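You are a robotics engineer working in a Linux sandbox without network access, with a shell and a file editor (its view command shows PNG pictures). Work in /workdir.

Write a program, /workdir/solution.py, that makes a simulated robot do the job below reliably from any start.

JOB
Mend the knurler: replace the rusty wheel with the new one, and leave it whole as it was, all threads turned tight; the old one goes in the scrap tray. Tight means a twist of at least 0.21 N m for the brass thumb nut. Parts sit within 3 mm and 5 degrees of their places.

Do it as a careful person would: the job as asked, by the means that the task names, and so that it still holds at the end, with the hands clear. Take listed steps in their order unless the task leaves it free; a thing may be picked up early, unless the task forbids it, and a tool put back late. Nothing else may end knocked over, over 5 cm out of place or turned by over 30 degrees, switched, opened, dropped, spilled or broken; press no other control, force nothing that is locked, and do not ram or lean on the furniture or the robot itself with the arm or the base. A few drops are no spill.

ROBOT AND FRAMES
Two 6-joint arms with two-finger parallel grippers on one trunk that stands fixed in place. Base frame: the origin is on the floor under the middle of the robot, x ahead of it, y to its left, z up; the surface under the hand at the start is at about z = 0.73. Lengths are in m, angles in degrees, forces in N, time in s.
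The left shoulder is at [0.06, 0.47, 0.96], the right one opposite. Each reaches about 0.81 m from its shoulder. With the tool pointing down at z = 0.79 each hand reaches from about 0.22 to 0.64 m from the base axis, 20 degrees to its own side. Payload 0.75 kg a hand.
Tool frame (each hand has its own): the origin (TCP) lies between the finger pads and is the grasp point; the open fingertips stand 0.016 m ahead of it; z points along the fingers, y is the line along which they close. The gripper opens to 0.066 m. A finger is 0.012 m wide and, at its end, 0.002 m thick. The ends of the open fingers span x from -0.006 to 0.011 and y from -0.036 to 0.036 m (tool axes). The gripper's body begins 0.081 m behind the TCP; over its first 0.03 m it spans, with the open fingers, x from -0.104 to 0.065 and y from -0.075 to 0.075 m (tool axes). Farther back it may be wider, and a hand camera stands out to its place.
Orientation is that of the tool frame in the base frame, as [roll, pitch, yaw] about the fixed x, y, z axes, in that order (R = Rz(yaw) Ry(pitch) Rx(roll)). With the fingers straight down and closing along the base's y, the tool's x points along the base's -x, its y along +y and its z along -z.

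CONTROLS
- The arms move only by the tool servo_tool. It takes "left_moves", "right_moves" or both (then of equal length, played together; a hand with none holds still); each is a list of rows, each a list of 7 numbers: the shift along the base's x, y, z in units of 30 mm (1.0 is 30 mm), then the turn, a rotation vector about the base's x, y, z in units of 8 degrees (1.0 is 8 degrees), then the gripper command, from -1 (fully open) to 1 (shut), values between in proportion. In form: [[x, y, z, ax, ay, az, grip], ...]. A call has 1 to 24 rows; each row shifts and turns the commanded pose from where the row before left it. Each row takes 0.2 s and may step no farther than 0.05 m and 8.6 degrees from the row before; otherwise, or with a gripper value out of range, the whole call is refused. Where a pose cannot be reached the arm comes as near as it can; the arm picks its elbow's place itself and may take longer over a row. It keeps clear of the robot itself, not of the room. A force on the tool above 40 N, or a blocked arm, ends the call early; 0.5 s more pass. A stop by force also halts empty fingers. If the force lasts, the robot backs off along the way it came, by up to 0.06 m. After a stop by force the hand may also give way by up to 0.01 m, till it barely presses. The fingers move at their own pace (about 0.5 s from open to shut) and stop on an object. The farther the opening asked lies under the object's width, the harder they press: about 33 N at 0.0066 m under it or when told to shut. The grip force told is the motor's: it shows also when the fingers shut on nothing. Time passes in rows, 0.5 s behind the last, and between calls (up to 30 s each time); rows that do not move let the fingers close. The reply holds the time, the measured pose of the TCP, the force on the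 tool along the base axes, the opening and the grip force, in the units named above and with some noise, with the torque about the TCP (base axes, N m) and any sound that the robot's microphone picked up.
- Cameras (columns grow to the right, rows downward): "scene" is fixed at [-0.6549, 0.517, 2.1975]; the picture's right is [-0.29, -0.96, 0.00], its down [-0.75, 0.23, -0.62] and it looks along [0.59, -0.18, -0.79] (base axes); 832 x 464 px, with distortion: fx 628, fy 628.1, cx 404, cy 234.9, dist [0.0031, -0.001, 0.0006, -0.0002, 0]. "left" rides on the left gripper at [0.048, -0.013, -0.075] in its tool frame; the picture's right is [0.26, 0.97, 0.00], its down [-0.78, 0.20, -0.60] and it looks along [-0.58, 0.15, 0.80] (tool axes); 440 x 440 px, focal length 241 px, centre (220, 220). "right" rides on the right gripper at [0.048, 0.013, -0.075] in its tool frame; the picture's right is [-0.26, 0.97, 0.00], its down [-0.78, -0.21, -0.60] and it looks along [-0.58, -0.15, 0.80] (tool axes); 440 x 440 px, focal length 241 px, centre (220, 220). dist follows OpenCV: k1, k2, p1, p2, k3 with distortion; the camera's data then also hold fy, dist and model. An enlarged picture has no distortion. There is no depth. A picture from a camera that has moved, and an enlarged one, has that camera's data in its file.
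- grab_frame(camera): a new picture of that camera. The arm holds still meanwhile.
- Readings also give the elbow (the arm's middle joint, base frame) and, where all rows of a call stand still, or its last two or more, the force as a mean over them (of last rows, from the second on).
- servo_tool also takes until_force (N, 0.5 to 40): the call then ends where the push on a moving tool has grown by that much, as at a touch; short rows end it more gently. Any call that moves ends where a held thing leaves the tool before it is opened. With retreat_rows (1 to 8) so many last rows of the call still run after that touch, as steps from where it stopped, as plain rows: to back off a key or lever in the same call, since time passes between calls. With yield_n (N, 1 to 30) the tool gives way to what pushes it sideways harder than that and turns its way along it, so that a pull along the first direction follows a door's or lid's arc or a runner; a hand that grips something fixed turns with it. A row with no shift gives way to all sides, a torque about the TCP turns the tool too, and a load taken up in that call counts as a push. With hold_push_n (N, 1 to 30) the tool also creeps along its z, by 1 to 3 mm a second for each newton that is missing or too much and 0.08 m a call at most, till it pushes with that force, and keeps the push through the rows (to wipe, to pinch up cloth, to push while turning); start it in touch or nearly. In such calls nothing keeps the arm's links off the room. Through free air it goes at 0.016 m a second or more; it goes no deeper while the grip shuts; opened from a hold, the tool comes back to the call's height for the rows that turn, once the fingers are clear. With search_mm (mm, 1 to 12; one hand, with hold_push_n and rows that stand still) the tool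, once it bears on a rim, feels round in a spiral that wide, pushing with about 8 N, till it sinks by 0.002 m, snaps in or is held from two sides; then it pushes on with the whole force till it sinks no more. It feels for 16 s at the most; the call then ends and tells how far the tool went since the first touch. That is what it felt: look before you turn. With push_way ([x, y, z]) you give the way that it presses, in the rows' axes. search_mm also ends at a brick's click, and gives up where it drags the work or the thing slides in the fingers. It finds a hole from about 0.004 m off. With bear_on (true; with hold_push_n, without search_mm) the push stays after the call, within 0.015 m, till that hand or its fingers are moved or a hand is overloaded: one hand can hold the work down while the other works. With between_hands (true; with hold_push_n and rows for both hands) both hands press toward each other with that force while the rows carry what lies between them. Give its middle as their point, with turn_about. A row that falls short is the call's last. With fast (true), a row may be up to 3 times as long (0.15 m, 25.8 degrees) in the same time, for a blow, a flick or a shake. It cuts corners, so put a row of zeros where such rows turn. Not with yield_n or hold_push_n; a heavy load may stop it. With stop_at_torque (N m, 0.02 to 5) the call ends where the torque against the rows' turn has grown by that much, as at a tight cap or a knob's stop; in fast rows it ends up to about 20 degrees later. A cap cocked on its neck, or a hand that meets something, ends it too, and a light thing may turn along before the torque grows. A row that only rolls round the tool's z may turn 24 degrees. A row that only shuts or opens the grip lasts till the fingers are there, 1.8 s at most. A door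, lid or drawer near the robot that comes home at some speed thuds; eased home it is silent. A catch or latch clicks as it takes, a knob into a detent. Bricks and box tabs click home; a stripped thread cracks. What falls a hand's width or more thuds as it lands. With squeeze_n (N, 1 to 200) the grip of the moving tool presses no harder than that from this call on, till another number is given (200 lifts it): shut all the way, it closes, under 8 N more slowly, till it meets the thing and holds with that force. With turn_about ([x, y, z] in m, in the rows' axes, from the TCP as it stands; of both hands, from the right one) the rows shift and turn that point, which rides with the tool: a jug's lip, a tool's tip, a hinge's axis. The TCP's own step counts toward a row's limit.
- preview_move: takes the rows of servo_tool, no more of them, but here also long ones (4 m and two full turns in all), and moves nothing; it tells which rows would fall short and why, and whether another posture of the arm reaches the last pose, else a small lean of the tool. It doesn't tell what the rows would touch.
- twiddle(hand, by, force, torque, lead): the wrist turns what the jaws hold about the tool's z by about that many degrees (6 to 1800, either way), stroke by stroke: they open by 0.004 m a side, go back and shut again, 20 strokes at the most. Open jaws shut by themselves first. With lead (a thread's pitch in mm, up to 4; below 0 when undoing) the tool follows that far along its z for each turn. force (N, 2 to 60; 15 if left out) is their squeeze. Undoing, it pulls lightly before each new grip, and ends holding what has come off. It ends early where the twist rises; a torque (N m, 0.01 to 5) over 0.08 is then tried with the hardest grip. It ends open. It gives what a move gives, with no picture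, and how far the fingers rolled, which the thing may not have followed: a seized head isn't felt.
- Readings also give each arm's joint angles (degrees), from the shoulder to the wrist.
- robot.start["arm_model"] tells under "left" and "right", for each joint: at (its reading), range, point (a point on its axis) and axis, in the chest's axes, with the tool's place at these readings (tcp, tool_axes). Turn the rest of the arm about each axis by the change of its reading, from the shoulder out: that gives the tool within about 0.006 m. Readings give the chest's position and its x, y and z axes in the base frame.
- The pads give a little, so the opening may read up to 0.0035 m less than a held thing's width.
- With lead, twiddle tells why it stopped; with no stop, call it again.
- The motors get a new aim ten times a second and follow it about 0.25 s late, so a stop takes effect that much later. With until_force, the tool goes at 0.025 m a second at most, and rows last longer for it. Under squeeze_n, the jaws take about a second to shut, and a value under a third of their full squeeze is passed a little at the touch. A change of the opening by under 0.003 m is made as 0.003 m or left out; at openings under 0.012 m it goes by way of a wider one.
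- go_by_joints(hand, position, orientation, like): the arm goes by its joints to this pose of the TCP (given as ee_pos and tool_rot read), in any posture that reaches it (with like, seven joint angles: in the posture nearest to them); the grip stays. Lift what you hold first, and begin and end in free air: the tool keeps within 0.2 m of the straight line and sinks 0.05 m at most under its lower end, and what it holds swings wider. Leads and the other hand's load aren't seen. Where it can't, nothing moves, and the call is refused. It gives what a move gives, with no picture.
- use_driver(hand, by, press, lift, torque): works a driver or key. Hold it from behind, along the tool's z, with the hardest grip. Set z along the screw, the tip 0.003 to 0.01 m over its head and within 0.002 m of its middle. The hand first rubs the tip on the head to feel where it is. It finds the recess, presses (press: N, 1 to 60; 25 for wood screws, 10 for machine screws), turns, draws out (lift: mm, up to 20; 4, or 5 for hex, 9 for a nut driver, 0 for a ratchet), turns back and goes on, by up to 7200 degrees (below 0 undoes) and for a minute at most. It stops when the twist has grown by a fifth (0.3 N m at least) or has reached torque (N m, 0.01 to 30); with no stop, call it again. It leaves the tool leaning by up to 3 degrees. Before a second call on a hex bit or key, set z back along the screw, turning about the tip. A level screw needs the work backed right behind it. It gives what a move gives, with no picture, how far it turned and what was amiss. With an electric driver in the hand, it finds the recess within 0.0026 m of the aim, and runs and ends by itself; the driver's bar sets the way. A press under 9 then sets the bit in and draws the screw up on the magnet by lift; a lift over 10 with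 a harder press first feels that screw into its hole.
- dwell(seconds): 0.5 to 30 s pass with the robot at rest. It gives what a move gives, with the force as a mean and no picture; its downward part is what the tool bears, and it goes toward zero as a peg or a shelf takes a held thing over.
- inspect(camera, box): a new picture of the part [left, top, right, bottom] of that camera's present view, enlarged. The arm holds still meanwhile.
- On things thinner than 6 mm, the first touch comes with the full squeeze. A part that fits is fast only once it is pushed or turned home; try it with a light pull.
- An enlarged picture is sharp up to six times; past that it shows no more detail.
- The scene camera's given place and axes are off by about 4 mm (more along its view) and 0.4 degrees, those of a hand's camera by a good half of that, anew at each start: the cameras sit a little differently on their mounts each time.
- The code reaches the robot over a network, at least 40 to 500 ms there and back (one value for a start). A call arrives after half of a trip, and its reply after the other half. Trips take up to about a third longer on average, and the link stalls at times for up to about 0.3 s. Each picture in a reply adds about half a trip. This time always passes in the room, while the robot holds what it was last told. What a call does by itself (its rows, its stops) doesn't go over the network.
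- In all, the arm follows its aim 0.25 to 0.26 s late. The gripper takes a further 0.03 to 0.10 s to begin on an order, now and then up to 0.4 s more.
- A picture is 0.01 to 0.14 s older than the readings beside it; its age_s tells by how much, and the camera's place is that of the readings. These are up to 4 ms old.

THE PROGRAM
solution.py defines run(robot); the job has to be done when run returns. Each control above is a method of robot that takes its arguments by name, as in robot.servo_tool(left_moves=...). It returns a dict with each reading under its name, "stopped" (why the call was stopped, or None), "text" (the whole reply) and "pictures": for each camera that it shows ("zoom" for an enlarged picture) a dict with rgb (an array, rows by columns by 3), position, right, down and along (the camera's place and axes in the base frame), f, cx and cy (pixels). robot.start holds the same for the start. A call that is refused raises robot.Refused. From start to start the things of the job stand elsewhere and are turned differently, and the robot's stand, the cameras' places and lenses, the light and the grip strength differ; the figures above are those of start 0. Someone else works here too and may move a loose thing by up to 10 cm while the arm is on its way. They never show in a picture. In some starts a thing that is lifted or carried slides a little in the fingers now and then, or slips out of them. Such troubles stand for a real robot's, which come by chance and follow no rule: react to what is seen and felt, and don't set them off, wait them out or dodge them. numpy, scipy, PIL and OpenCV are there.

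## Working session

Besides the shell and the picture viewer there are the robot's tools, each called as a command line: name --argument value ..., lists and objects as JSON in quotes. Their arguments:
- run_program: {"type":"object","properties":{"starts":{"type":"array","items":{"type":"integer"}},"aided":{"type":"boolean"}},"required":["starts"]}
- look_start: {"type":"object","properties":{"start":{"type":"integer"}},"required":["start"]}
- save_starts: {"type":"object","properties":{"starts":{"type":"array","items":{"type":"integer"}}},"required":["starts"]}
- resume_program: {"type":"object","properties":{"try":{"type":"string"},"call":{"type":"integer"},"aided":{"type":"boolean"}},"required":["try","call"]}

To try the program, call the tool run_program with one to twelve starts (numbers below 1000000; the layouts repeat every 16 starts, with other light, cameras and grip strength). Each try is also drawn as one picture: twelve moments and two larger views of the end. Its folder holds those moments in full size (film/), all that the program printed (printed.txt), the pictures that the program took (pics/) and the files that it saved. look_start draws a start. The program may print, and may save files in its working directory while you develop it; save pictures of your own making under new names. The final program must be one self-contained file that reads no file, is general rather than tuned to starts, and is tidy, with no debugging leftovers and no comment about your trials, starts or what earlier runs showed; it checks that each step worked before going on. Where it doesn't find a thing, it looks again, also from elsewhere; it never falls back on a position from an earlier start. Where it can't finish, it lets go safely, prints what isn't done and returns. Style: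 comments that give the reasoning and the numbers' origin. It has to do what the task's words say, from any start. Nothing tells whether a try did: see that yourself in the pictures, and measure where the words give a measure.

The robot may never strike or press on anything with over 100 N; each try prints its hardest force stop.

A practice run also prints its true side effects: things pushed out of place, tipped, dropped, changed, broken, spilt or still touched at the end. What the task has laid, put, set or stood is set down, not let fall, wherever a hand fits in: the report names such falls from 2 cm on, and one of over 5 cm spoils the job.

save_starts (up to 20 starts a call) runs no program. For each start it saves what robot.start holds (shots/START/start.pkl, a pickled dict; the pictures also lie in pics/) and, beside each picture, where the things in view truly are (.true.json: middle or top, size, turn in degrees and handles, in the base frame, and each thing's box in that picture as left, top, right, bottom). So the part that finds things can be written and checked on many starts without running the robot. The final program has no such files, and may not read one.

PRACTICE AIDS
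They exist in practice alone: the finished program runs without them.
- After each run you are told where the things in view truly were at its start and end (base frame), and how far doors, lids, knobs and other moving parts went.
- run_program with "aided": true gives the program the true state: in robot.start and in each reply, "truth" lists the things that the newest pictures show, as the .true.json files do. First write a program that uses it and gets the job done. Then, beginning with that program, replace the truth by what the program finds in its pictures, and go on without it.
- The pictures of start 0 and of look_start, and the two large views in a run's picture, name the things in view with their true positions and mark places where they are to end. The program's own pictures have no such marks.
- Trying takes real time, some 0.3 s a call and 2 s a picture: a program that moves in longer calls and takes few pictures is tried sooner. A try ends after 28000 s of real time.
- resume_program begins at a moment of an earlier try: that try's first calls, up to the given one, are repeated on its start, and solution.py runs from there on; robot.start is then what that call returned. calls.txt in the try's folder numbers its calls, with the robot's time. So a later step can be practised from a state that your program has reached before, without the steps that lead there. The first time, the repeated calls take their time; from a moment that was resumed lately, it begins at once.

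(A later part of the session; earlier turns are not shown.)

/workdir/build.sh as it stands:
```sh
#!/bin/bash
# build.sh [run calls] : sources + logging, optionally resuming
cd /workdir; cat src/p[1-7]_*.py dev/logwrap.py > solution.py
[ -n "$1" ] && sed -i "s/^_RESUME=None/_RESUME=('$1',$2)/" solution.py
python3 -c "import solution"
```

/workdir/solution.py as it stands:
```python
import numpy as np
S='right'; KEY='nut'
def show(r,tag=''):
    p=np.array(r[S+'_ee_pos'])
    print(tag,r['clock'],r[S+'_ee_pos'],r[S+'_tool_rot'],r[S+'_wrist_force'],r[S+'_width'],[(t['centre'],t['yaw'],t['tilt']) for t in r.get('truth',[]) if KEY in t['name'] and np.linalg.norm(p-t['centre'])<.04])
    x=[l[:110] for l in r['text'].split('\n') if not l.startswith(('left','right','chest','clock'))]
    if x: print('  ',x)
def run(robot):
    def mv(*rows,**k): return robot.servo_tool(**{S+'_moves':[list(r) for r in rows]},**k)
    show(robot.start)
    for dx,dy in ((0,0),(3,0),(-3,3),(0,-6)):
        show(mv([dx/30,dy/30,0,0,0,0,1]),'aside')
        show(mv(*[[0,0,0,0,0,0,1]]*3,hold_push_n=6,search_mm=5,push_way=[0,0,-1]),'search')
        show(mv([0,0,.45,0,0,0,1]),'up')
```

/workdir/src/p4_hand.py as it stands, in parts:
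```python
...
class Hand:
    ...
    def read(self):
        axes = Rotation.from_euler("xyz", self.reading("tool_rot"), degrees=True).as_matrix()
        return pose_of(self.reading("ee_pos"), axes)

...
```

resume_program --try "015_start9" --call 188 --aided true

```text
start 9: the program ran to its end; ended at 408 s after 12 calls; force stops 0; side effects: kn nut1 is still touched; picture: runs/019_start9/film.png
truly, at the start (base frame, m): new wheel middle [0.312, 0.103, 0.741], turned -13.0 degrees; yellow bridge middle [0.377, -0.015, 0.786], turned -90.0 degrees; brass thumb nut middle [0.377, 0.043, 0.799], turned -90.0 degrees; brass thumb nut middle [0.377, -0.073, 0.799], turned -90.0 degrees; rusty wheel middle [0.377, -0.015, 0.769], turned -90.0 degrees; scrap tray top [0.401, -0.185, 0.734], turned 65.0 degrees; black lids middle [0.387, 0.29, 0.738], turned -90.0 degrees; stirrers middle [0.262, 0.29, 0.738], turned -6.0 degrees; scrap tray middle [0.401, -0.185, 0.745], turned -115.0 degrees; sample box right side middle [0.358, 0.38, 0.731], turned to 0.0 degrees (shut 90.0, open 0.0); sample box right front ear middle [0.256, 0.38, 0.731], turned to -0.0 degrees (shut 90.0, open 0.0); leaflet middle [0.624, 0.013, 0.863], turned -90.0 degrees; sample box right back ear middle [0.458, 0.38, 0.731], turned to 0.0 degrees (shut 90.0, open 0.0); sample box right lid wing middle [0.557, 0.39, 0.731], turned to 0.0 degrees (shut 90.0, open 0.0)
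truly, at the end (base frame, m): new wheel middle [0.377, -0.015, 0.769], turned -13.0 degrees; yellow bridge middle [0.377, -0.015, 0.786], turned -90.0 degrees; brass thumb nut middle [0.392, 0.13, 0.738], turned 66.0 degrees; brass thumb nut middle [0.377, -0.073, 0.805], turned 13.0 degrees; rusty wheel middle [0.404, -0.181, 0.745], turned -91.0 degrees; scrap tray top [0.402, -0.185, 0.734], turned 65.0 degrees; scrap tray middle [0.402, -0.185, 0.745], turned -115.0 degrees; leaflet middle [0.624, 0.013, 0.863], turned -90.0 degrees; sample box right front ear middle [0.256, 0.38, 0.731], turned to -0.0 degrees (shut 90.0, open 0.0); sample box right side middle [0.358, 0.38, 0.731], turned to 0.0 degrees (shut 90.0, open 0.0); stirrers middle [0.262, 0.29, 0.738], turned -6.0 degrees; sample box front wall middle [0.258, 0.5, 0.731], turned to -0.0 degrees (shut 90.0, open 0.0); sample box wall top middle [0.231, 0.5, 0.731], turned to -0.0 degrees (shut 90.0, open 0.0); sample box inner wall middle [0.205, 0.5, 0.731], turned to 0.0 degrees (shut 90.0, open 0.0); sample box middle [0.358, 0.5, 0.731], turned -90.0 degrees; black lids middle [0.387, 0.29, 0.738], turned -90.0 degrees
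truly, parts that move: sample box right side turns from 90 (shut) to 0 (open) degrees: 0 at the start, 0 to 0 on the way, 0 at the end; sample box right front ear turns from 90 (shut) to 0 (open) degrees: -0 at the start, -0 to -0 on the way, -0 at the end; sample box right back ear turns from 90 (shut) to 0 (open) degrees: 0 at the start, 0 to 0 on the way, 0 at the end; sample box right lid wing turns from 90 (shut) to 0 (open) degrees: 0 at the start, 0 to 0 on the way, 0 at the end; sample box front wall turns from 90 (shut) to 0 (open) degrees: -0 at the start, -0 to -0 on the way, -0 at the end; sample box wall top turns from 90 (shut) to 0 (open) degrees: -0 at the start, -0 to -0 on the way, -0 at the end; sample box inner wall turns from 90 (shut) to 0 (open) degrees: 0 at the start, 0 to 0 on the way, 0 at the end; sample box back wall turns from 90 (shut) to 0 (open) degrees: -0 at the start, -0 to -0 on the way, -0 at the end
 328.8 [0.3792, -0.079, 0.8187] [179.9, -2.0, -88.9] [0.7, 0.6, 1.0] 0.0286 [([0.377, -0.074, 0.808], 23.0, 0)]
aside 329.8 [0.3792, -0.0791, 0.8184] [179.8, -2.0, -88.9] [0.5, 1.9, 1.7] 0.0286 [([0.377, -0.074, 0.807], 23.0, 0)]
search 347.4 [0.379, -0.0789, 0.8141] [179.8, -1.3, -87.8] [0.5, 9.2, 5.1] 0.0281 [([0.377, -0.073, 0.805], 18.0, 0)]
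   ['the right tool went since the first touch: [0.0, -0.0001, -0.0018]']
up 348.4 [0.3787, -0.079, 0.8141] [179.7, -1.3, -87.8] [3.7, 12.2, -10.5] 0.0281 [([0.377, -0.073, 0.805], 18.0, 0)]
aside 349.4 [0.3787, -0.079, 0.8142] [179.7, -1.4, -87.6] [-0.3, 9.0, -13.2] 0.0281 [([0.377, -0.073, 0.805], 18.0, 0)]
search 367.2 [0.3794, -0.079, 0.8123] [179.4, -2.6, -88.6] [2.5, 3.3, 7.1] 0.0281 [([0.377, -0.073, 0.805], 16.0, 0)]
   ['the right tool went since the first touch: [0.0, 0.0001, -0.0019]']
up 368.2 [0.3792, -0.0791, 0.8123] [179.4, -2.6, -88.6] [6.0, 7.5, -9.5] 0.0281 [([0.377, -0.073, 0.805], 16.0, 0)]
aside 369.2 [0.3791, -0.0791, 0.8124] [179.5, -2.7, -88.5] [4.2, 2.3, -12.7] 0.0281 [([0.377, -0.073, 0.805], 16.0, 0)]
search 387.0 [0.3792, -0.0787, 0.811] [-179.3, -2.9, -91.0] [6.3, -1.0, 8.5] 0.0281 [([0.377, -0.073, 0.805], 13.0, 0)]
   ['the right tool went since the first touch: [-0.0002, 0.0002, -0.0014]']
up 388.0 [0.3789, -0.0788, 0.811] [-179.3, -2.8, -91.0] [10.5, 5.3, -6.0] 0.0281 [([0.377, -0.073, 0.805], 13.0, 0)]
aside 389.0 [0.3787, -0.079, 0.811] [-179.2, -2.2, -90.8] [17.8, 14.6, -8.5] 0.0281 [([0.377, -0.073, 0.805], 13.0, 0)]
search 407.0 [0.3791, -0.0785, 0.8093] [179.9, -2.9, -89.8] [3.8, 0.1, 8.0] 0.0281 [([0.377, -0.073, 0.805], 13.0, 0)]
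   ['the right tool went since the first touch: [0.0002, 0.0004, -0.0019]']
up 408.0 [0.3788, -0.0786, 0.8093] [179.8, -2.9, -89.8] [6.1, 4.3, -9.7] 0.0281 [([0.377, -0.073, 0.805], 13.0, 0)]
```

```bash
cd /workdir && python3 - <<'E'
s=open('solution.py').read()
s=s[:s.index("    for dx,dy")]+'''    show(mv([0.07,0.1,0,0,0,0,1]),'aside')
    show(mv([0,0,-.2,0,0,0,1]),'down')
    show(mv(*[[0,0,0,0,0,-1,1]]*12),'turn')
    show(mv([0,0,.7,0,0,0,1]),'up')
    show(mv(*[[0,0,0,0,0,0,1]]*3,hold_push_n=6,search_mm=5,push_way=[0,0,-1]),'search')
    show(mv(*[[0,0,0,0,0,-1,1]]*6),'turn')
    show(mv([0,0,.7,0,0,0,1]),'up')
'''
open('solution.py','w').write(s)
E
```

```text
(no output)
```

resume_program --try "015_start9" --call 188 --aided true

```text
start 9: the program ran to its end; ended at 356 s after 7 calls; force stops 0; side effects: kn nut1 is still touched; picture: runs/020_start9/film.png
truly, at the start (base frame, m): new wheel middle [0.312, 0.103, 0.741], turned -13.0 degrees; yellow bridge middle [0.377, -0.015, 0.786], turned -90.0 degrees; brass thumb nut middle [0.377, 0.043, 0.799], turned -90.0 degrees; brass thumb nut middle [0.377, -0.073, 0.799], turned -90.0 degrees; rusty wheel middle [0.377, -0.015, 0.769], turned -90.0 degrees; scrap tray top [0.401, -0.185, 0.734], turned 65.0 degrees; black lids middle [0.387, 0.29, 0.738], turned -90.0 degrees; stirrers middle [0.262, 0.29, 0.738], turned -6.0 degrees; scrap tray middle [0.401, -0.185, 0.745], turned -115.0 degrees; sample box right side middle [0.358, 0.38, 0.731], turned to 0.0 degrees (shut 90.0, open 0.0); sample box right front ear middle [0.256, 0.38, 0.731], turned to -0.0 degrees (shut 90.0, open 0.0); leaflet middle [0.624, 0.013, 0.863], turned -90.0 degrees; sample box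 right back ear middle [0.458, 0.38, 0.731], turned to 0.0 degrees (shut 90.0, open 0.0); sample box right lid wing middle [0.557, 0.39, 0.731], turned to 0.0 degrees (shut 90.0, open 0.0)
truly, at the end (base frame, m): new wheel middle [0.377, -0.015, 0.769], turned -13.0 degrees; yellow bridge middle [0.377, -0.015, 0.786], turned -90.0 degrees; brass thumb nut middle [0.392, 0.13, 0.738], turned 66.0 degrees; brass thumb nut middle [0.377, -0.073, 0.804], turned -130.0 degrees; rusty wheel middle [0.404, -0.181, 0.745], turned -91.0 degrees; scrap tray top [0.402, -0.185, 0.734], turned 65.0 degrees; scrap tray middle [0.402, -0.185, 0.745], turned -115.0 degrees; leaflet middle [0.624, 0.013, 0.863], turned -90.0 degrees; sample box right front ear middle [0.256, 0.38, 0.731], turned to -0.0 degrees (shut 90.0, open 0.0); sample box right side middle [0.358, 0.38, 0.731], turned to 0.0 degrees (shut 90.0, open 0.0); stirrers middle [0.262, 0.29, 0.738], turned -6.0 degrees; sample box front wall middle [0.258, 0.5, 0.731], turned to -0.0 degrees (shut 90.0, open 0.0); sample box wall top middle [0.231, 0.5, 0.731], turned to -0.0 degrees (shut 90.0, open 0.0); sample box inner wall middle [0.205, 0.5, 0.731], turned to 0.0 degrees (shut 90.0, open 0.0); sample box middle [0.358, 0.5, 0.731], turned -90.0 degrees; black lids middle [0.387, 0.29, 0.738], turned -90.0 degrees
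truly, parts that move: sample box right side turns from 90 (shut) to 0 (open) degrees: 0 at the start, 0 to 0 on the way, 0 at the end; sample box right front ear turns from 90 (shut) to 0 (open) degrees: -0 at the start, -0 to -0 on the way, -0 at the end; sample box right back ear turns from 90 (shut) to 0 (open) degrees: 0 at the start, 0 to 0 on the way, 0 at the end; sample box right lid wing turns from 90 (shut) to 0 (open) degrees: 0 at the start, 0 to 0 on the way, 0 at the end; sample box front wall turns from 90 (shut) to 0 (open) degrees: -0 at the start, -0 to -0 on the way, -0 at the end; sample box wall top turns from 90 (shut) to 0 (open) degrees: -0 at the start, -0 to -0 on the way, -0 at the end; sample box inner wall turns from 90 (shut) to 0 (open) degrees: 0 at the start, 0 to 0 on the way, 0 at the end
 328.8 [0.3792, -0.079, 0.8187] [179.9, -2.0, -88.9] [0.7, 0.6, 1.0] 0.0286 [([0.377, -0.074, 0.808], 23.0, 0)]
aside 329.8 [0.3793, -0.0792, 0.816] [179.7, -2.2, -88.9] [-4.9, -5.2, 0.2] 0.0282 [([0.377, -0.073, 0.805], 20.0, 0)]
down 330.8 [0.3794, -0.0791, 0.816] [179.7, -2.3, -88.9] [-4.6, -6.5, 7.5] 0.0282 [([0.377, -0.073, 0.805], 20.0, 0)]
turn 334.0 [0.3773, -0.0769, 0.8153] [-178.5, -2.2, 175.8] [-3.2, -3.6, 7.5] 0.0282 [([0.377, -0.073, 0.804], -76.0, 0)]
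up 335.0 [0.377, -0.0771, 0.8155] [-178.3, -2.4, 175.7] [0.0, 2.7, -17.0] 0.0282 [([0.377, -0.073, 0.804], -76.0, 0)]
search 353.0 [0.3769, -0.0771, 0.8126] [-178.5, -1.6, 171.4] [3.5, -3.0, 5.2] 0.0282 [([0.377, -0.073, 0.804], -83.0, 0)]
   ['the right tool went since the first touch: [-0.0003, 0.0002, -0.0029]']
turn 355.0 [0.3778, -0.0757, 0.812] [-179.0, -0.6, 124.4] [5.5, -1.8, 7.7] 0.0281 [([0.377, -0.073, 0.804], -130.0, 0)]
up 356.0 [0.3774, -0.076, 0.8121] [-178.9, -0.6, 123.9] [14.2, 9.7, -17.1] 0.0282 [([0.377, -0.073, 0.804], -130.0, 0)]
```

```bash
cd /workdir && ./build.sh && echo ok && wc -l src/*.py && cat src/p1_geo.py src/p2_edges.py
```

```text
ok
  147 src/p1_geo.py
  201 src/p2_edges.py
  191 src/p3_shapes.py
  275 src/p4_hand.py
  193 src/p5_bench.py
  128 src/p6_plan.py
  439 src/p7_job.py
 1574 total
import copy
from collections import namedtuple
from contextlib import suppress

import cv2
import numpy as np
from scipy.spatial.transform import Rotation

MM = 0.001
DEG = np.pi / 180
UP = np.array([0.0, 0.0, 1.0])


class Setback(Exception):
    """A step went wrong, and can be begun anew."""


class Trouble(Exception):
    """The job cannot be finished."""


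# ---------------------------------------------------------------- poses (4 x 4 matrices)

inverse = np.linalg.inv
norm = np.linalg.norm


def pose_of(position=(0, 0, 0), axes=np.eye(3)):
    pose = np.eye(4)
    pose[:3, :3], pose[:3, 3] = axes, position
    return pose


def turn(vector):
    return Rotation.from_rotvec(vector).as_matrix()


def level(position, yaw=0.0):
    return pose_of(position, turn(UP * yaw))


def raised(pose, height):
    return pose_of(UP * height) @ pose


def turned(pose, angle):
    """The pose turned about its own z."""
    return pose @ level((0, 0, 0), angle)


def carry(pose, points):
    return np.asarray(points, float) @ pose[:3, :3].T + pose[:3, 3]


def nudged(pose, change, pivot=None):
    """The pose shifted by change[:3] and turned by change[3:] about the pivot (or its origin)."""
    pivot = pose[:3, 3] if pivot is None else pivot
    axes = turn(change[3:])
    return pose_of(pivot + change[:3] - axes @ pivot, axes) @ pose


def gap(goal, pose):
    """The change that nudges pose into goal."""
    twist = Rotation.from_matrix(goal[:3, :3] @ pose[:3, :3].T).as_rotvec()
    return np.r_[goal[:3, 3] - pose[:3, 3], twist]


def yaw_of(pose):
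    return bearing(pose[:3, 0])


def bearing(way):
    return np.arctan2(way[1], way[0])


def tilt_of(pose):
    return np.arccos(np.clip(pose[2, 2], -1, 1))


def wrapped(angle, period=2 * np.pi):
    return (angle + period / 2) % period - period / 2


def unit(vectors):
    return vectors / (norm(vectors, axis=-1, keepdims=True) + 1e-12)


def square_up(axes):
    left, _, right = np.linalg.svd(axes)
    return left @ right


def pointing(position, yaw, lean=0.0):
    """A tool pose with the fingers down. The camera looks towards yaw, and the fingertips lean
    that way too. The lean is about the closing line, so the pads stay upright."""
    return pose_of(position, turn(UP * yaw) @ turn([0, np.pi - lean, 0]))


def spread(across, height, tilt, yaw):
    """Standard deviations of a pose, from mm and degrees."""
    return np.array([across * MM, across * MM, height * MM, tilt * DEG, tilt * DEG, yaw * DEG])



# ---------------------------------------------------------------- solids

# A box (half its size) or an upright cylinder (radius, radius, half its height).
Solid = namedtuple("Solid", "round middle half")


def box(half_x, half_y, bottom, top, x=0.0, y=0.0):
    return Solid(False, np.array([x, y, (bottom + top) / 2]), np.array([half_x, half_y, (top - bottom) / 2]))


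def cylinder(radius, bottom, top, x=0.0, y=0.0):
    return box(radius, radius, bottom, top, x, y)._replace(round=True)


def distance(solid, points):
    """From the solid's surface to each point; below zero inside."""
    off = abs(points - solid.middle)
    if solid.round:
        off = np.stack([norm(off[..., :2], axis=-1), 0 * off[..., 1], off[..., 2]], -1)
    off = off - solid.half
    return norm(np.maximum(off, 0), axis=-1) + np.minimum(off.max(-1), 0)


def rim_of(solid):
    """Points round the solid's bottom and top."""
    angle = np.arange(16) * np.pi / 8
    ring = np.column_stack([np.cos(angle), np.sin(angle)])
    if not solid.round:
        ring /= abs(ring).max(1, keepdims=True)
    return solid.middle + solid.half * [[*point, z] for z in (-1, 1) for point in ring]


def hides(solid, points, eye):
    """Which of the points lie behind the solid, seen from eye (all in the solid's frame)."""
    start, way = points - solid.middle, eye - points + 1e-9
    first, second = (-solid.half - start) / way, (solid.half - start) / way
    enter = np.maximum(np.minimum(first, second).max(1), 0)
    leave = np.minimum(np.maximum(first, second).min(1), 1)
    if not solid.round:
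        return enter < leave
    nearest = -(start[:, :2] * way[:, :2]).sum(1) / (way[:, :2] ** 2).sum(1)
    passing = start[:, :2] + np.clip(nearest, enter, leave)[:, None] * way[:, :2]
    return (enter < leave) & (norm(passing, axis=1) < solid.half[0])

# ---------------------------------------------------------------- pictures and edges

class View:
    """A picture with its camera's pose, and the pixels that the fingers cover."""

    def __init__(self, picture):
        self.rgb = cv2.GaussianBlur(picture["rgb"].astype(np.float32), (0, 0), 0.7)
        self.focal = picture["f"]
        self.centre = np.array([picture["cx"], picture["cy"]])
        self.size = np.array(self.rgb.shape[1::-1])
        axes = np.column_stack([picture["right"], picture["down"], picture["along"]])
        self.pose = pose_of(picture["position"], square_up(axes))
        self.covered = np.zeros(self.rgb.shape[:2], np.uint8)

    def placed(self, pose):
        other = copy.copy(self)
        other.pose = pose
        return other

    def without(self, hulls):
        """The same view, with these convex sets of points covered as well."""
        other = copy.copy(self)
        other.covered = self.covered.copy()
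        for hull in hulls:
            if carry(inverse(self.pose), hull)[:, 2].min() > 0:
                outline = cv2.convexHull(np.clip(self.pixels(hull), -9999, 9999).astype(np.int32))
                cv2.fillConvexPoly(other.covered, outline, 1)
        return other

    def pixels(self, points):
        seen = carry(inverse(self.pose), points)
        return seen[..., :2] / np.maximum(seen[..., 2:], 1e-4) * self.focal + self.centre

    def shows(self, pixels, border=4):
        inside = ((pixels > border) & (pixels < self.size - border)).all(-1)
        index = np.clip(pixels, 0, self.size - 1).astype(int)
        return inside & (self.covered[index[..., 1], index[..., 0]] == 0)

    def colours(self, pixels):
        # Pixel middles lie at halves in the camera's figures, at whole numbers in OpenCV's.
        at = (pixels - 0.5).astype(np.float32)
        return cv2.remap(self.rgb, at[..., 0], at[..., 1], cv2.INTER_LINEAR,
                         borderMode=cv2.BORDER_REPLICATE)


Tone = namedtuple("Tone", "red blue light")


def tone(rgb):
    """Log ratios of red and blue to green, which light and shade leave alone, and log brightness."""
    logs = np.log(rgb + 6)
    return Tone(logs[..., 0] - logs[..., 1], logs[..., 2] - logs[..., 1], logs.mean(-1))


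def against_wood(view, pixels):
    """The tones at these pixels less that of the table, which takes out the camera's colour cast."""
    whole = tone(view.rgb)
    # Under any cast the table is a little red and lacks a little blue; paper and steel are not red.
    wood = (abs(whole.red - 0.21) < 0.11) & (abs(whole.blue + 0.2) < 0.15) & (whole.light > 3.6)
    usual = np.median(np.array(whole)[:, wood], 1) if wood.sum() > 500 else (0.19, -0.18, 4.4)
    return Tone(*(value - base for value, base in zip(tone(view.colours(pixels)), usual)))


def over(value, limit, soft=0.04):
    """A soft 'value > limit', from 0 to 1."""
    return 0.5 + 0.5 * np.tanh((value - limit) / (2 * soft))


# How well the tones just inside (a) and outside (b) an edge suit its kind.
EDGE_KINDS = {
    "green": lambda a, b: over(-a.red, 0.02) * over(b.red - a.red, 0.12),
    "yellow": lambda a, b: over(-a.blue, 0.35) * over(b.blue - a.blue, 0.22),
    "yellow top": lambda a, b: over(-a.blue, 0.35) * over(a.light - b.light, 0.15),
    "red": lambda a, b: over(a.red, 0.3) * over(a.red - b.red, 0.15),
    "washer": lambda a, b: over(a.light - b.light, 0.2) * over(-b.red, 0.05),
    "bright": lambda a, b: over(a.light - b.light, 0.15),
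    "dark": lambda a, b: over(b.light - a.light, 0.2),
    "any": lambda a, b: over(abs(a.light - b.light) + abs(a.blue - b.blue), 0.15),
}

# Points on an edge, its direction there, the way out of the face that it bounds, and its weight.
Edge = namedtuple("Edge", "kind points along out weight")
Fit = namedtuple("Fit", "pose share count sigma")


def line_edge(kind, start, end, out, weight=1.0, step=1.5 * MM):
    start, end = np.array(start, float), np.array(end, float)
    count = max(2, int(norm(end - start) / step))
    points = start + ((np.arange(count) + 0.5) / count)[:, None] * (end - start)
    return Edge(kind, points, np.tile(unit(end - start), (count, 1)), np.tile(out, (count, 1)), weight)


def ring_edge(kind, middle, radius, weight=1.0):
    count = 12 * max(2, int(radius / (3 * MM)))
    angle = (np.arange(count) + 0.5) * 2 * np.pi / count
    out = np.column_stack([np.cos(angle), np.sin(angle), 0 * angle])
    return Edge(kind, middle + radius * out, np.cross(UP, out), out, weight)


def visible_edges(view, shape, pose, blockers):
    """Per edge of the shape: the edge, and its visible points with their pixels and normals."""
    eye = view.pose[:3, 3]
    edges = shape.edges(carry(inverse(pose), eye))
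    points = carry(pose, np.vstack([edge.points for edge in edges]))
    free = view.shows(view.pixels(points))
    # An edge is tested from 2 mm nearer to the eye, so that its own solid does not hide it.
    points += 2 * MM * unit(eye - points)
    for other, place in [(shape, pose), *blockers]:
        back = inverse(place)
        for solid in other.solids:
            free &= ~hides(solid, carry(back, points), carry(back, eye))
    for edge, shown in zip(edges, np.split(free, np.cumsum([len(edge.points) for edge in edges]))):
        if shown.any():
            pixels, ahead, outside = (view.pixels(carry(pose, (edge.points + 1e-4 * step)[shown]))
                                      for step in (0, edge.along, edge.out))
            normals = unit(ahead - pixels)[:, ::-1] * [-1, 1]
            normals *= np.sign(((outside - pixels) * normals).sum(1))[:, None]
            yield edge, edge.points[shown], pixels, normals


def seek_edges(view, kind, pixels, normals, reach):
    """How far along each normal (pixels) the best edge of this kind lies, and whether there is one."""
    steps = np.arange(-np.ceil(reach) - 3, np.ceil(reach) + 3.1, 0.5)
    line = pixels[:, None] + steps[None, :, None] * normals[:, None]
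    side = (normals[:, ::-1] * [-1, 1])[:, None]
    profile = sum(view.colours(line + k * side) for k in (-1, 0, 1)) / 3
    steps = steps[6:-6]
    slope = norm(profile[:, 7:-5] - profile[:, 5:-7], axis=-1)
    peak = np.zeros(slope.shape, bool)
    peak[:, 1:-1] = (slope[:, 1:-1] >= slope[:, :-2]) & (slope[:, 1:-1] > slope[:, 2:])
    suits = EDGE_KINDS[kind](tone(profile[:, 2:-10]), tone(profile[:, 10:-2]))
    score = peak * suits * slope / (slope + 10) * np.exp(-0.8 * (steps / reach) ** 2)
    rows, best = np.arange(len(pixels)), np.clip(score.argmax(1), 1, len(steps) - 2)
    before, at, after = (slope[rows, best + k] for k in (-1, 0, 1))
    fraction = np.clip((before - after) / (2 * (before - 2 * at + after) - 1e-9), -0.5, 0.5)
    return steps[best] + 0.5 * fraction, score[rows, best] > 0.15


def slide(view, shape, pose, reach, blockers=()):
    """The pose shifted across the line of sight, by up to reach (m), to where its edges suit best."""
    depth = carry(inverse(view.pose), pose[:3, 3])[2]
    span = reach / depth * view.focal
    step = max(1.0, span / 25)
    shifts = np.stack(np.meshgrid(*[np.arange(-span, span + step, step)] * 2), -1)
    straddle = max(2.0, 1.3 * MM / depth * view.focal, step)
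    score, middle = np.zeros(shifts.shape[:2]), []
    for edge, points, pixels, normals in visible_edges(view, shape, pose, blockers):
        middle.append(points)
        at = pixels[::3, None] + shifts.reshape(1, -1, 2)
        across = straddle * normals[::3, None]
        suits = EDGE_KINDS[edge.kind](tone(view.colours(at - across)), tone(view.colours(at + across)))
        score += (suits * view.shows(at)).sum(0).reshape(score.shape)
    if not middle:
        return pose
    score = cv2.GaussianBlur(score, (0, 0), 1.0) * (1 - 0.1 * (norm(shifts, axis=-1) / span) ** 2)
    shift = shifts[np.unravel_index(score.argmax(), score.shape)]
    depth = carry(inverse(view.pose) @ pose, np.vstack(middle).mean(0))[2]
    return pose_of(view.pose[:3, :2] @ shift * depth / view.focal) @ pose


def fit(views, shape, guess, sigma, start=None, pivot=None, blockers=(), reach=4 * MM):
    """The shape's pose from its edges in the views. guess and sigma are what was known before
    (turns about pivot); the search begins at start, reach wide, and narrows."""
    pivot = guess[:3, 3] if pivot is None else pivot
    pose = guess if start is None else start
    reaches = [reach * 0.6 ** k for k in range(9) if reach * 0.6 ** k > 0.7 * MM] + [0.6 * MM] * 2
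    for width in reaches:
        found, sought = [], np.zeros(2)
        for view in views:
            for edge, points, pixels, normals in visible_edges(view, shape, pose, blockers):
                scale = view.focal / carry(inverse(view.pose) @ pose, points)[:, 2].mean()
                wide = max(2.0, width * scale)
                offsets, good = seek_edges(view, edge.kind, pixels, normals, wide)
                # Long straight edges also fit a shape that has slid along them, so the edges that
                # face along the shape and those that face across it are counted apart.
                facing = (normals @ (view.pixels(carry(pose, points[0] + np.eye(3)[:2] * MM)) - pixels[0]).T) ** 2
                facing /= facing.sum(1, keepdims=True)
                sought += facing.sum(0)
                # An edge is placed to 0.3 px, and a shape is only so true.
                noise = np.hypot(0.3, shape.true_to * scale)
                found.append((view, points[good], (pixels + offsets[:, None] * normals)[good],
                              normals[good], facing[good], edge.weight, noise, max(1.5 * noise, wide / 4)))
        for _ in range(4):
            moved = gap(pose @ inverse(guess) @ pose_of(pivot), pose_of(pivot))
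            centre = pivot + moved[:3]
            normal, pull, count = np.diag(sigma ** -2.0), moved / sigma ** 2, np.zeros(2)
            for view, points, targets, normals, facing, weight, noise, outlier in found:
                points = carry(pose, points)
                seen = carry(inverse(view.pose), points)
                miss = ((view.pixels(points) - targets) * normals).sum(1)
                slope = np.column_stack([normals, -(normals * seen[:, :2]).sum(1) / seen[:, 2]])
                slope = (slope * view.focal / seen[:, 2:]) @ view.pose[:3, :3].T
                rows = np.hstack([slope, np.cross(points - centre, slope)])
                # Neighbours on an edge share their errors, so ten count as one.
                weights = 0.1 * weight / noise ** 2 / (1 + (miss / outlier) ** 2)
                normal, pull = normal + rows.T @ (weights[:, None] * rows), pull + rows.T @ (weights * miss)
                count += facing[abs(miss) < 2.5 * noise].sum(0)
            pose = nudged(pose, -np.linalg.solve(normal, pull), centre)
    return Fit(pose, (count / (sought + 3)).min(), count.sum(), np.sqrt(np.diag(inverse(normal))))
```

```bash
cd /workdir && cat src/p3_shapes.py
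```

```text
# ---------------------------------------------------------------- the things

TABLE = 0.73
# The sizes were measured in enlarged pictures. The knurler's frame has its origin on the table
# under the axle, x along the bridge and z up; a thing's frame lies in the middle of its underside.
STUDS = (-58 * MM, 58 * MM)
STUD_TOP, AXLE_TOP = 67.5 * MM, 63 * MM
WHEEL_SEAT, BRIDGE_SEAT, NUT_SEAT = 28 * MM, 51 * MM, 61 * MM
# The studs are M8, and stand 6 mm deep in a nut.
PITCH, THREAD = 1.25 * MM, 6 * MM
TIGHT = 0.21
FINGERTIP = 16 * MM
# The fingers' middle lies this far along the tool's x from the wrist's axis (seen by rolling the wrist).
PAD_OFF = 3.4 * MM
# The robot's own deck, as the scene camera shows it.
DECK = box(0.17, 0.6, TABLE, 0.83)


class Shape:
    """A shape has solids and edges(eye). One that is sought also has body (its outline) and
    looks(tone), which tells how well a colour suits its top. A part has width (between the fingers),
    low (the fingertips' height over its underside), pad (its middle along the tool's x) and entry
    (the height at which it meets its pegs)."""
    solids = ()
    true_to = 0.1 * MM


def sides_of(half):
    """A rectangle's four sides, as their two ends and the way out."""
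    corners = np.array([[1, -1, 0], [1, 1, 0], [-1, 1, 0], [-1, -1, 0]]) * [*half[:2], 0]
    for start, end in zip(corners, np.roll(corners, -1, 0)):
        yield start, end, unit(start + end)


class Nut(Shape):
    # It is held on the wrist's axis, so that rolling the wrist turns it in place.
    height, width, low, pad, entry = 16 * MM, 29 * MM, 3.5 * MM, 0.0, STUD_TOP
    body = cylinder(15 * MM, 0, height)
    solids = [body]

    def edges(self, eye):
        return [ring_edge("bright", UP * self.height, 13.97 * MM), ring_edge("dark", UP * self.height, 4.95 * MM)]

    def looks(self, tone):
        return over(tone.light, 0.45, 0.08) * over(-tone.red, 0.07)


class Bridge(Shape):
    # The wheel's rim stands out 1 mm under it, so the fingertips must not reach past its underside.
    height, width, low, pad, entry = 10 * MM, 32 * MM, 2 * MM, PAD_OFF, STUD_TOP
    body = box(75 * MM, 16 * MM, 0, height)
    solids = [body]

    def edges(self, eye):
        top = UP * self.height
        edges = [ring_edge("any", top, 5.2 * MM)] + [ring_edge("any", top + [x, 0, 0], 4.4 * MM) for x in STUDS]
        for start, end, out in sides_of(self.body.half):
            side_shows = (eye - start) @ out / eye[2]
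            if side_shows < 0:
                edges.append(line_edge("yellow", start + top, end + top, out))
            elif side_shows > 0.1:
                edges.append(line_edge("yellow top", start + top, end + top, out))
                edges.append(line_edge("yellow", start, end, out, 0.5))
        return edges

    def looks(self, tone):
        return over(-tone.blue, 0.2) * over(-abs(tone.red), -0.17) * over(tone.light, 0)


class Wheel(Shape):
    # The pads sink between its teeth, so it reads 1.5 mm narrower than it is.
    height, width, low, pad, entry = 22 * MM, 46.5 * MM, 5 * MM, PAD_OFF, AXLE_TOP
    body = cylinder(24 * MM, 0, height)
    solids = [body]

    def edges(self, eye):
        # The face mirrors the room, so it may be lighter or darker than its chamfers.
        return [ring_edge("any", UP * self.height, radius * MM) for radius in (21.25, 5.9)]

    def looks(self, tone):
        return over(tone.light, 0.3, 0.08) * over(tone.blue, 0.07)


class RustyWheel(Wheel):
    def looks(self, tone):
        return over(-tone.light, 0.2, 0.08) * over(tone.red, 0.0)


class Tray(Shape):
    height, floor, true_to = 30 * MM, 4 * MM, 0.6 * MM
    body = box(50 * MM, 60 * MM, 0, height)
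    solids = [box(*np.array(wall) * MM) for side in (-1, 1)
              for wall in ((2.5, 60, 0, 30, side * 47.5, 0), (50, 2.5, 0, 30, 0, side * 57.5))]

    def edges(self, eye):
        """Its rim is a light bead, 2.4 mm wide, over shaded walls; the corners are rounded."""
        edges = []
        for start, end, out in sides_of(self.body.half - 0.8 * MM):
            ends = np.array([start, end]) + np.outer([12 * MM, -12 * MM], unit(end - start)) + UP * 29.5 * MM
            outside_shows = (eye - start) @ out / eye[2]
            if outside_shows < 0.05:
                edges.append(line_edge("red", *ends, out, step=2.5 * MM))
            if outside_shows < -0.1:
                edges.append(line_edge("bright", *(ends - 2.4 * MM * out), -out, step=2.5 * MM))
            if outside_shows > 0.1:
                edges.append(line_edge("bright", *ends, out, step=2.5 * MM))
        return edges

    def looks(self, tone):
        return over(tone.red, 0.2)


class Knurler(Shape):
    """The fixed base with its pegs, together with the parts that are known to sit on it."""
    fixed = ([box(95 * MM, 40 * MM, 0, 13.5 * MM), cylinder(12 * MM, 0, WHEEL_SEAT), cylinder(5 * MM, 0, AXLE_TOP)]
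             + [cylinder(radius * MM, 0, top, x) for x in STUDS for radius, top in ((10, BRIDGE_SEAT), (4, STUD_TOP))])

    def __init__(self, seated=()):
        self.seated = list(seated)
        self.solids = self.fixed + [shape.body._replace(middle=shape.body.middle + seat) for shape, seat in self.seated]

    def edges(self, eye):
        edges = [ring_edge("any", UP * AXLE_TOP, 3.58 * MM)]
        edges += [ring_edge("any", [x, 0, STUD_TOP], 3 * MM) for x in STUDS]
        edges += [ring_edge("washer", np.array([x, y, 15.3]) * MM, 6.36 * MM) for x in (-83, 83) for y in (-28, 28)]
        # The base's rim is rounded by 2 mm; where its dark side shows, the outline is not used.
        for start, end, out in sides_of(np.array([93, 38]) * MM):
            start, end = start + UP * 12 * MM, end + UP * 12 * MM
            if (eye - start) @ out < 0:
                graze = unit(np.cross(end - start, eye - start))
                graze *= 2 * MM * np.sign(graze @ out)
                edges.append(line_edge("green", start + graze, end + graze, out, 0.3, 2.5 * MM))
        for shape, seat in self.seated:
            if not isinstance(shape, RustyWheel):
                edges += [edge._replace(points=edge.points + seat) for edge in shape.edges(eye - seat)]
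        return edges


class Gripper(Shape):
    """The gripper in the tool's frame; its fingers were measured in enlarged pictures."""

    def __init__(self, width):
        self.width = width

    def both(self, points):
        points = np.array(points) * MM + [PAD_OFF, self.width / 2, 0]
        return [points * [1, side, 1] for side in (-1, 1)]

    def edges(self, eye):
        ends = self.both([[3.9, 0, 16], [-3.9, 0, 16], [-5.3, 0.15, 14.5], [-12.7, 2.2, -6],
                          [5.1, 3.3, 14.5], [9.8, 11.1, -6]])
        outs = np.array([[0, -1, 0], [-1, -1, 0], [1, 1, 0]])
        return [line_edge("dark", *points[2 * k:2 * k + 2], outs[k] * [1, side, 1], step=0.6 * MM)
                for side, points in zip((-1, 1), ends) for k in range(3)]

    def blades(self):
        """Points on the two tapered blades, from the tips to the knuckles."""
        tip = [[x, y, 16.7] for x in (-5.5, 0, 5.5) for y in (-0.5, 3.5)]
        root = [[x, y, -46] for x in (-28, -3, 21) for y in (-0.5, 29)]
        return self.both(np.linspace(tip, root, 8).reshape(-1, 3))

    def hulls(self):
        """Convex pieces that hold what the camera sees of the fingers."""
        return self.blades() + self.both([[x, y, z] for x in (-20, 20) for y in (0, 34) for z in (-42, -62)])

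    def outline(self):
        """The points that could meet something: blades, camera housing and body."""
        housing = box(17 * MM, 30 * MM, -85 * MM, -51 * MM, 48 * MM)
        body = box(85 * MM, 75 * MM, -111 * MM, -81 * MM, -20 * MM)
        return np.vstack([*self.blades(), rim_of(housing)[16:], rim_of(body)[16:]])


class Thing:
    """A part or the tray, and where it is: in a hand, on its seat in the knurler, or loose."""

    def __init__(self, name, shape, seat=None):
        self.name, self.shape = name, shape
        self.seat = None if seat is None else np.array(seat, float)
        self.seated, self.hand, self.place = False, None, None

    @property
    def pose(self):
        return self.place if self.hand is None else self.hand.pose @ self.place

    def rests(self, pose, seated=False):
        self.seated, self.hand, self.place = seated, None, pose

    def held(self, hand, pose_in_tool):
        self.seated, self.hand, self.place = False, hand, pose_in_tool
```

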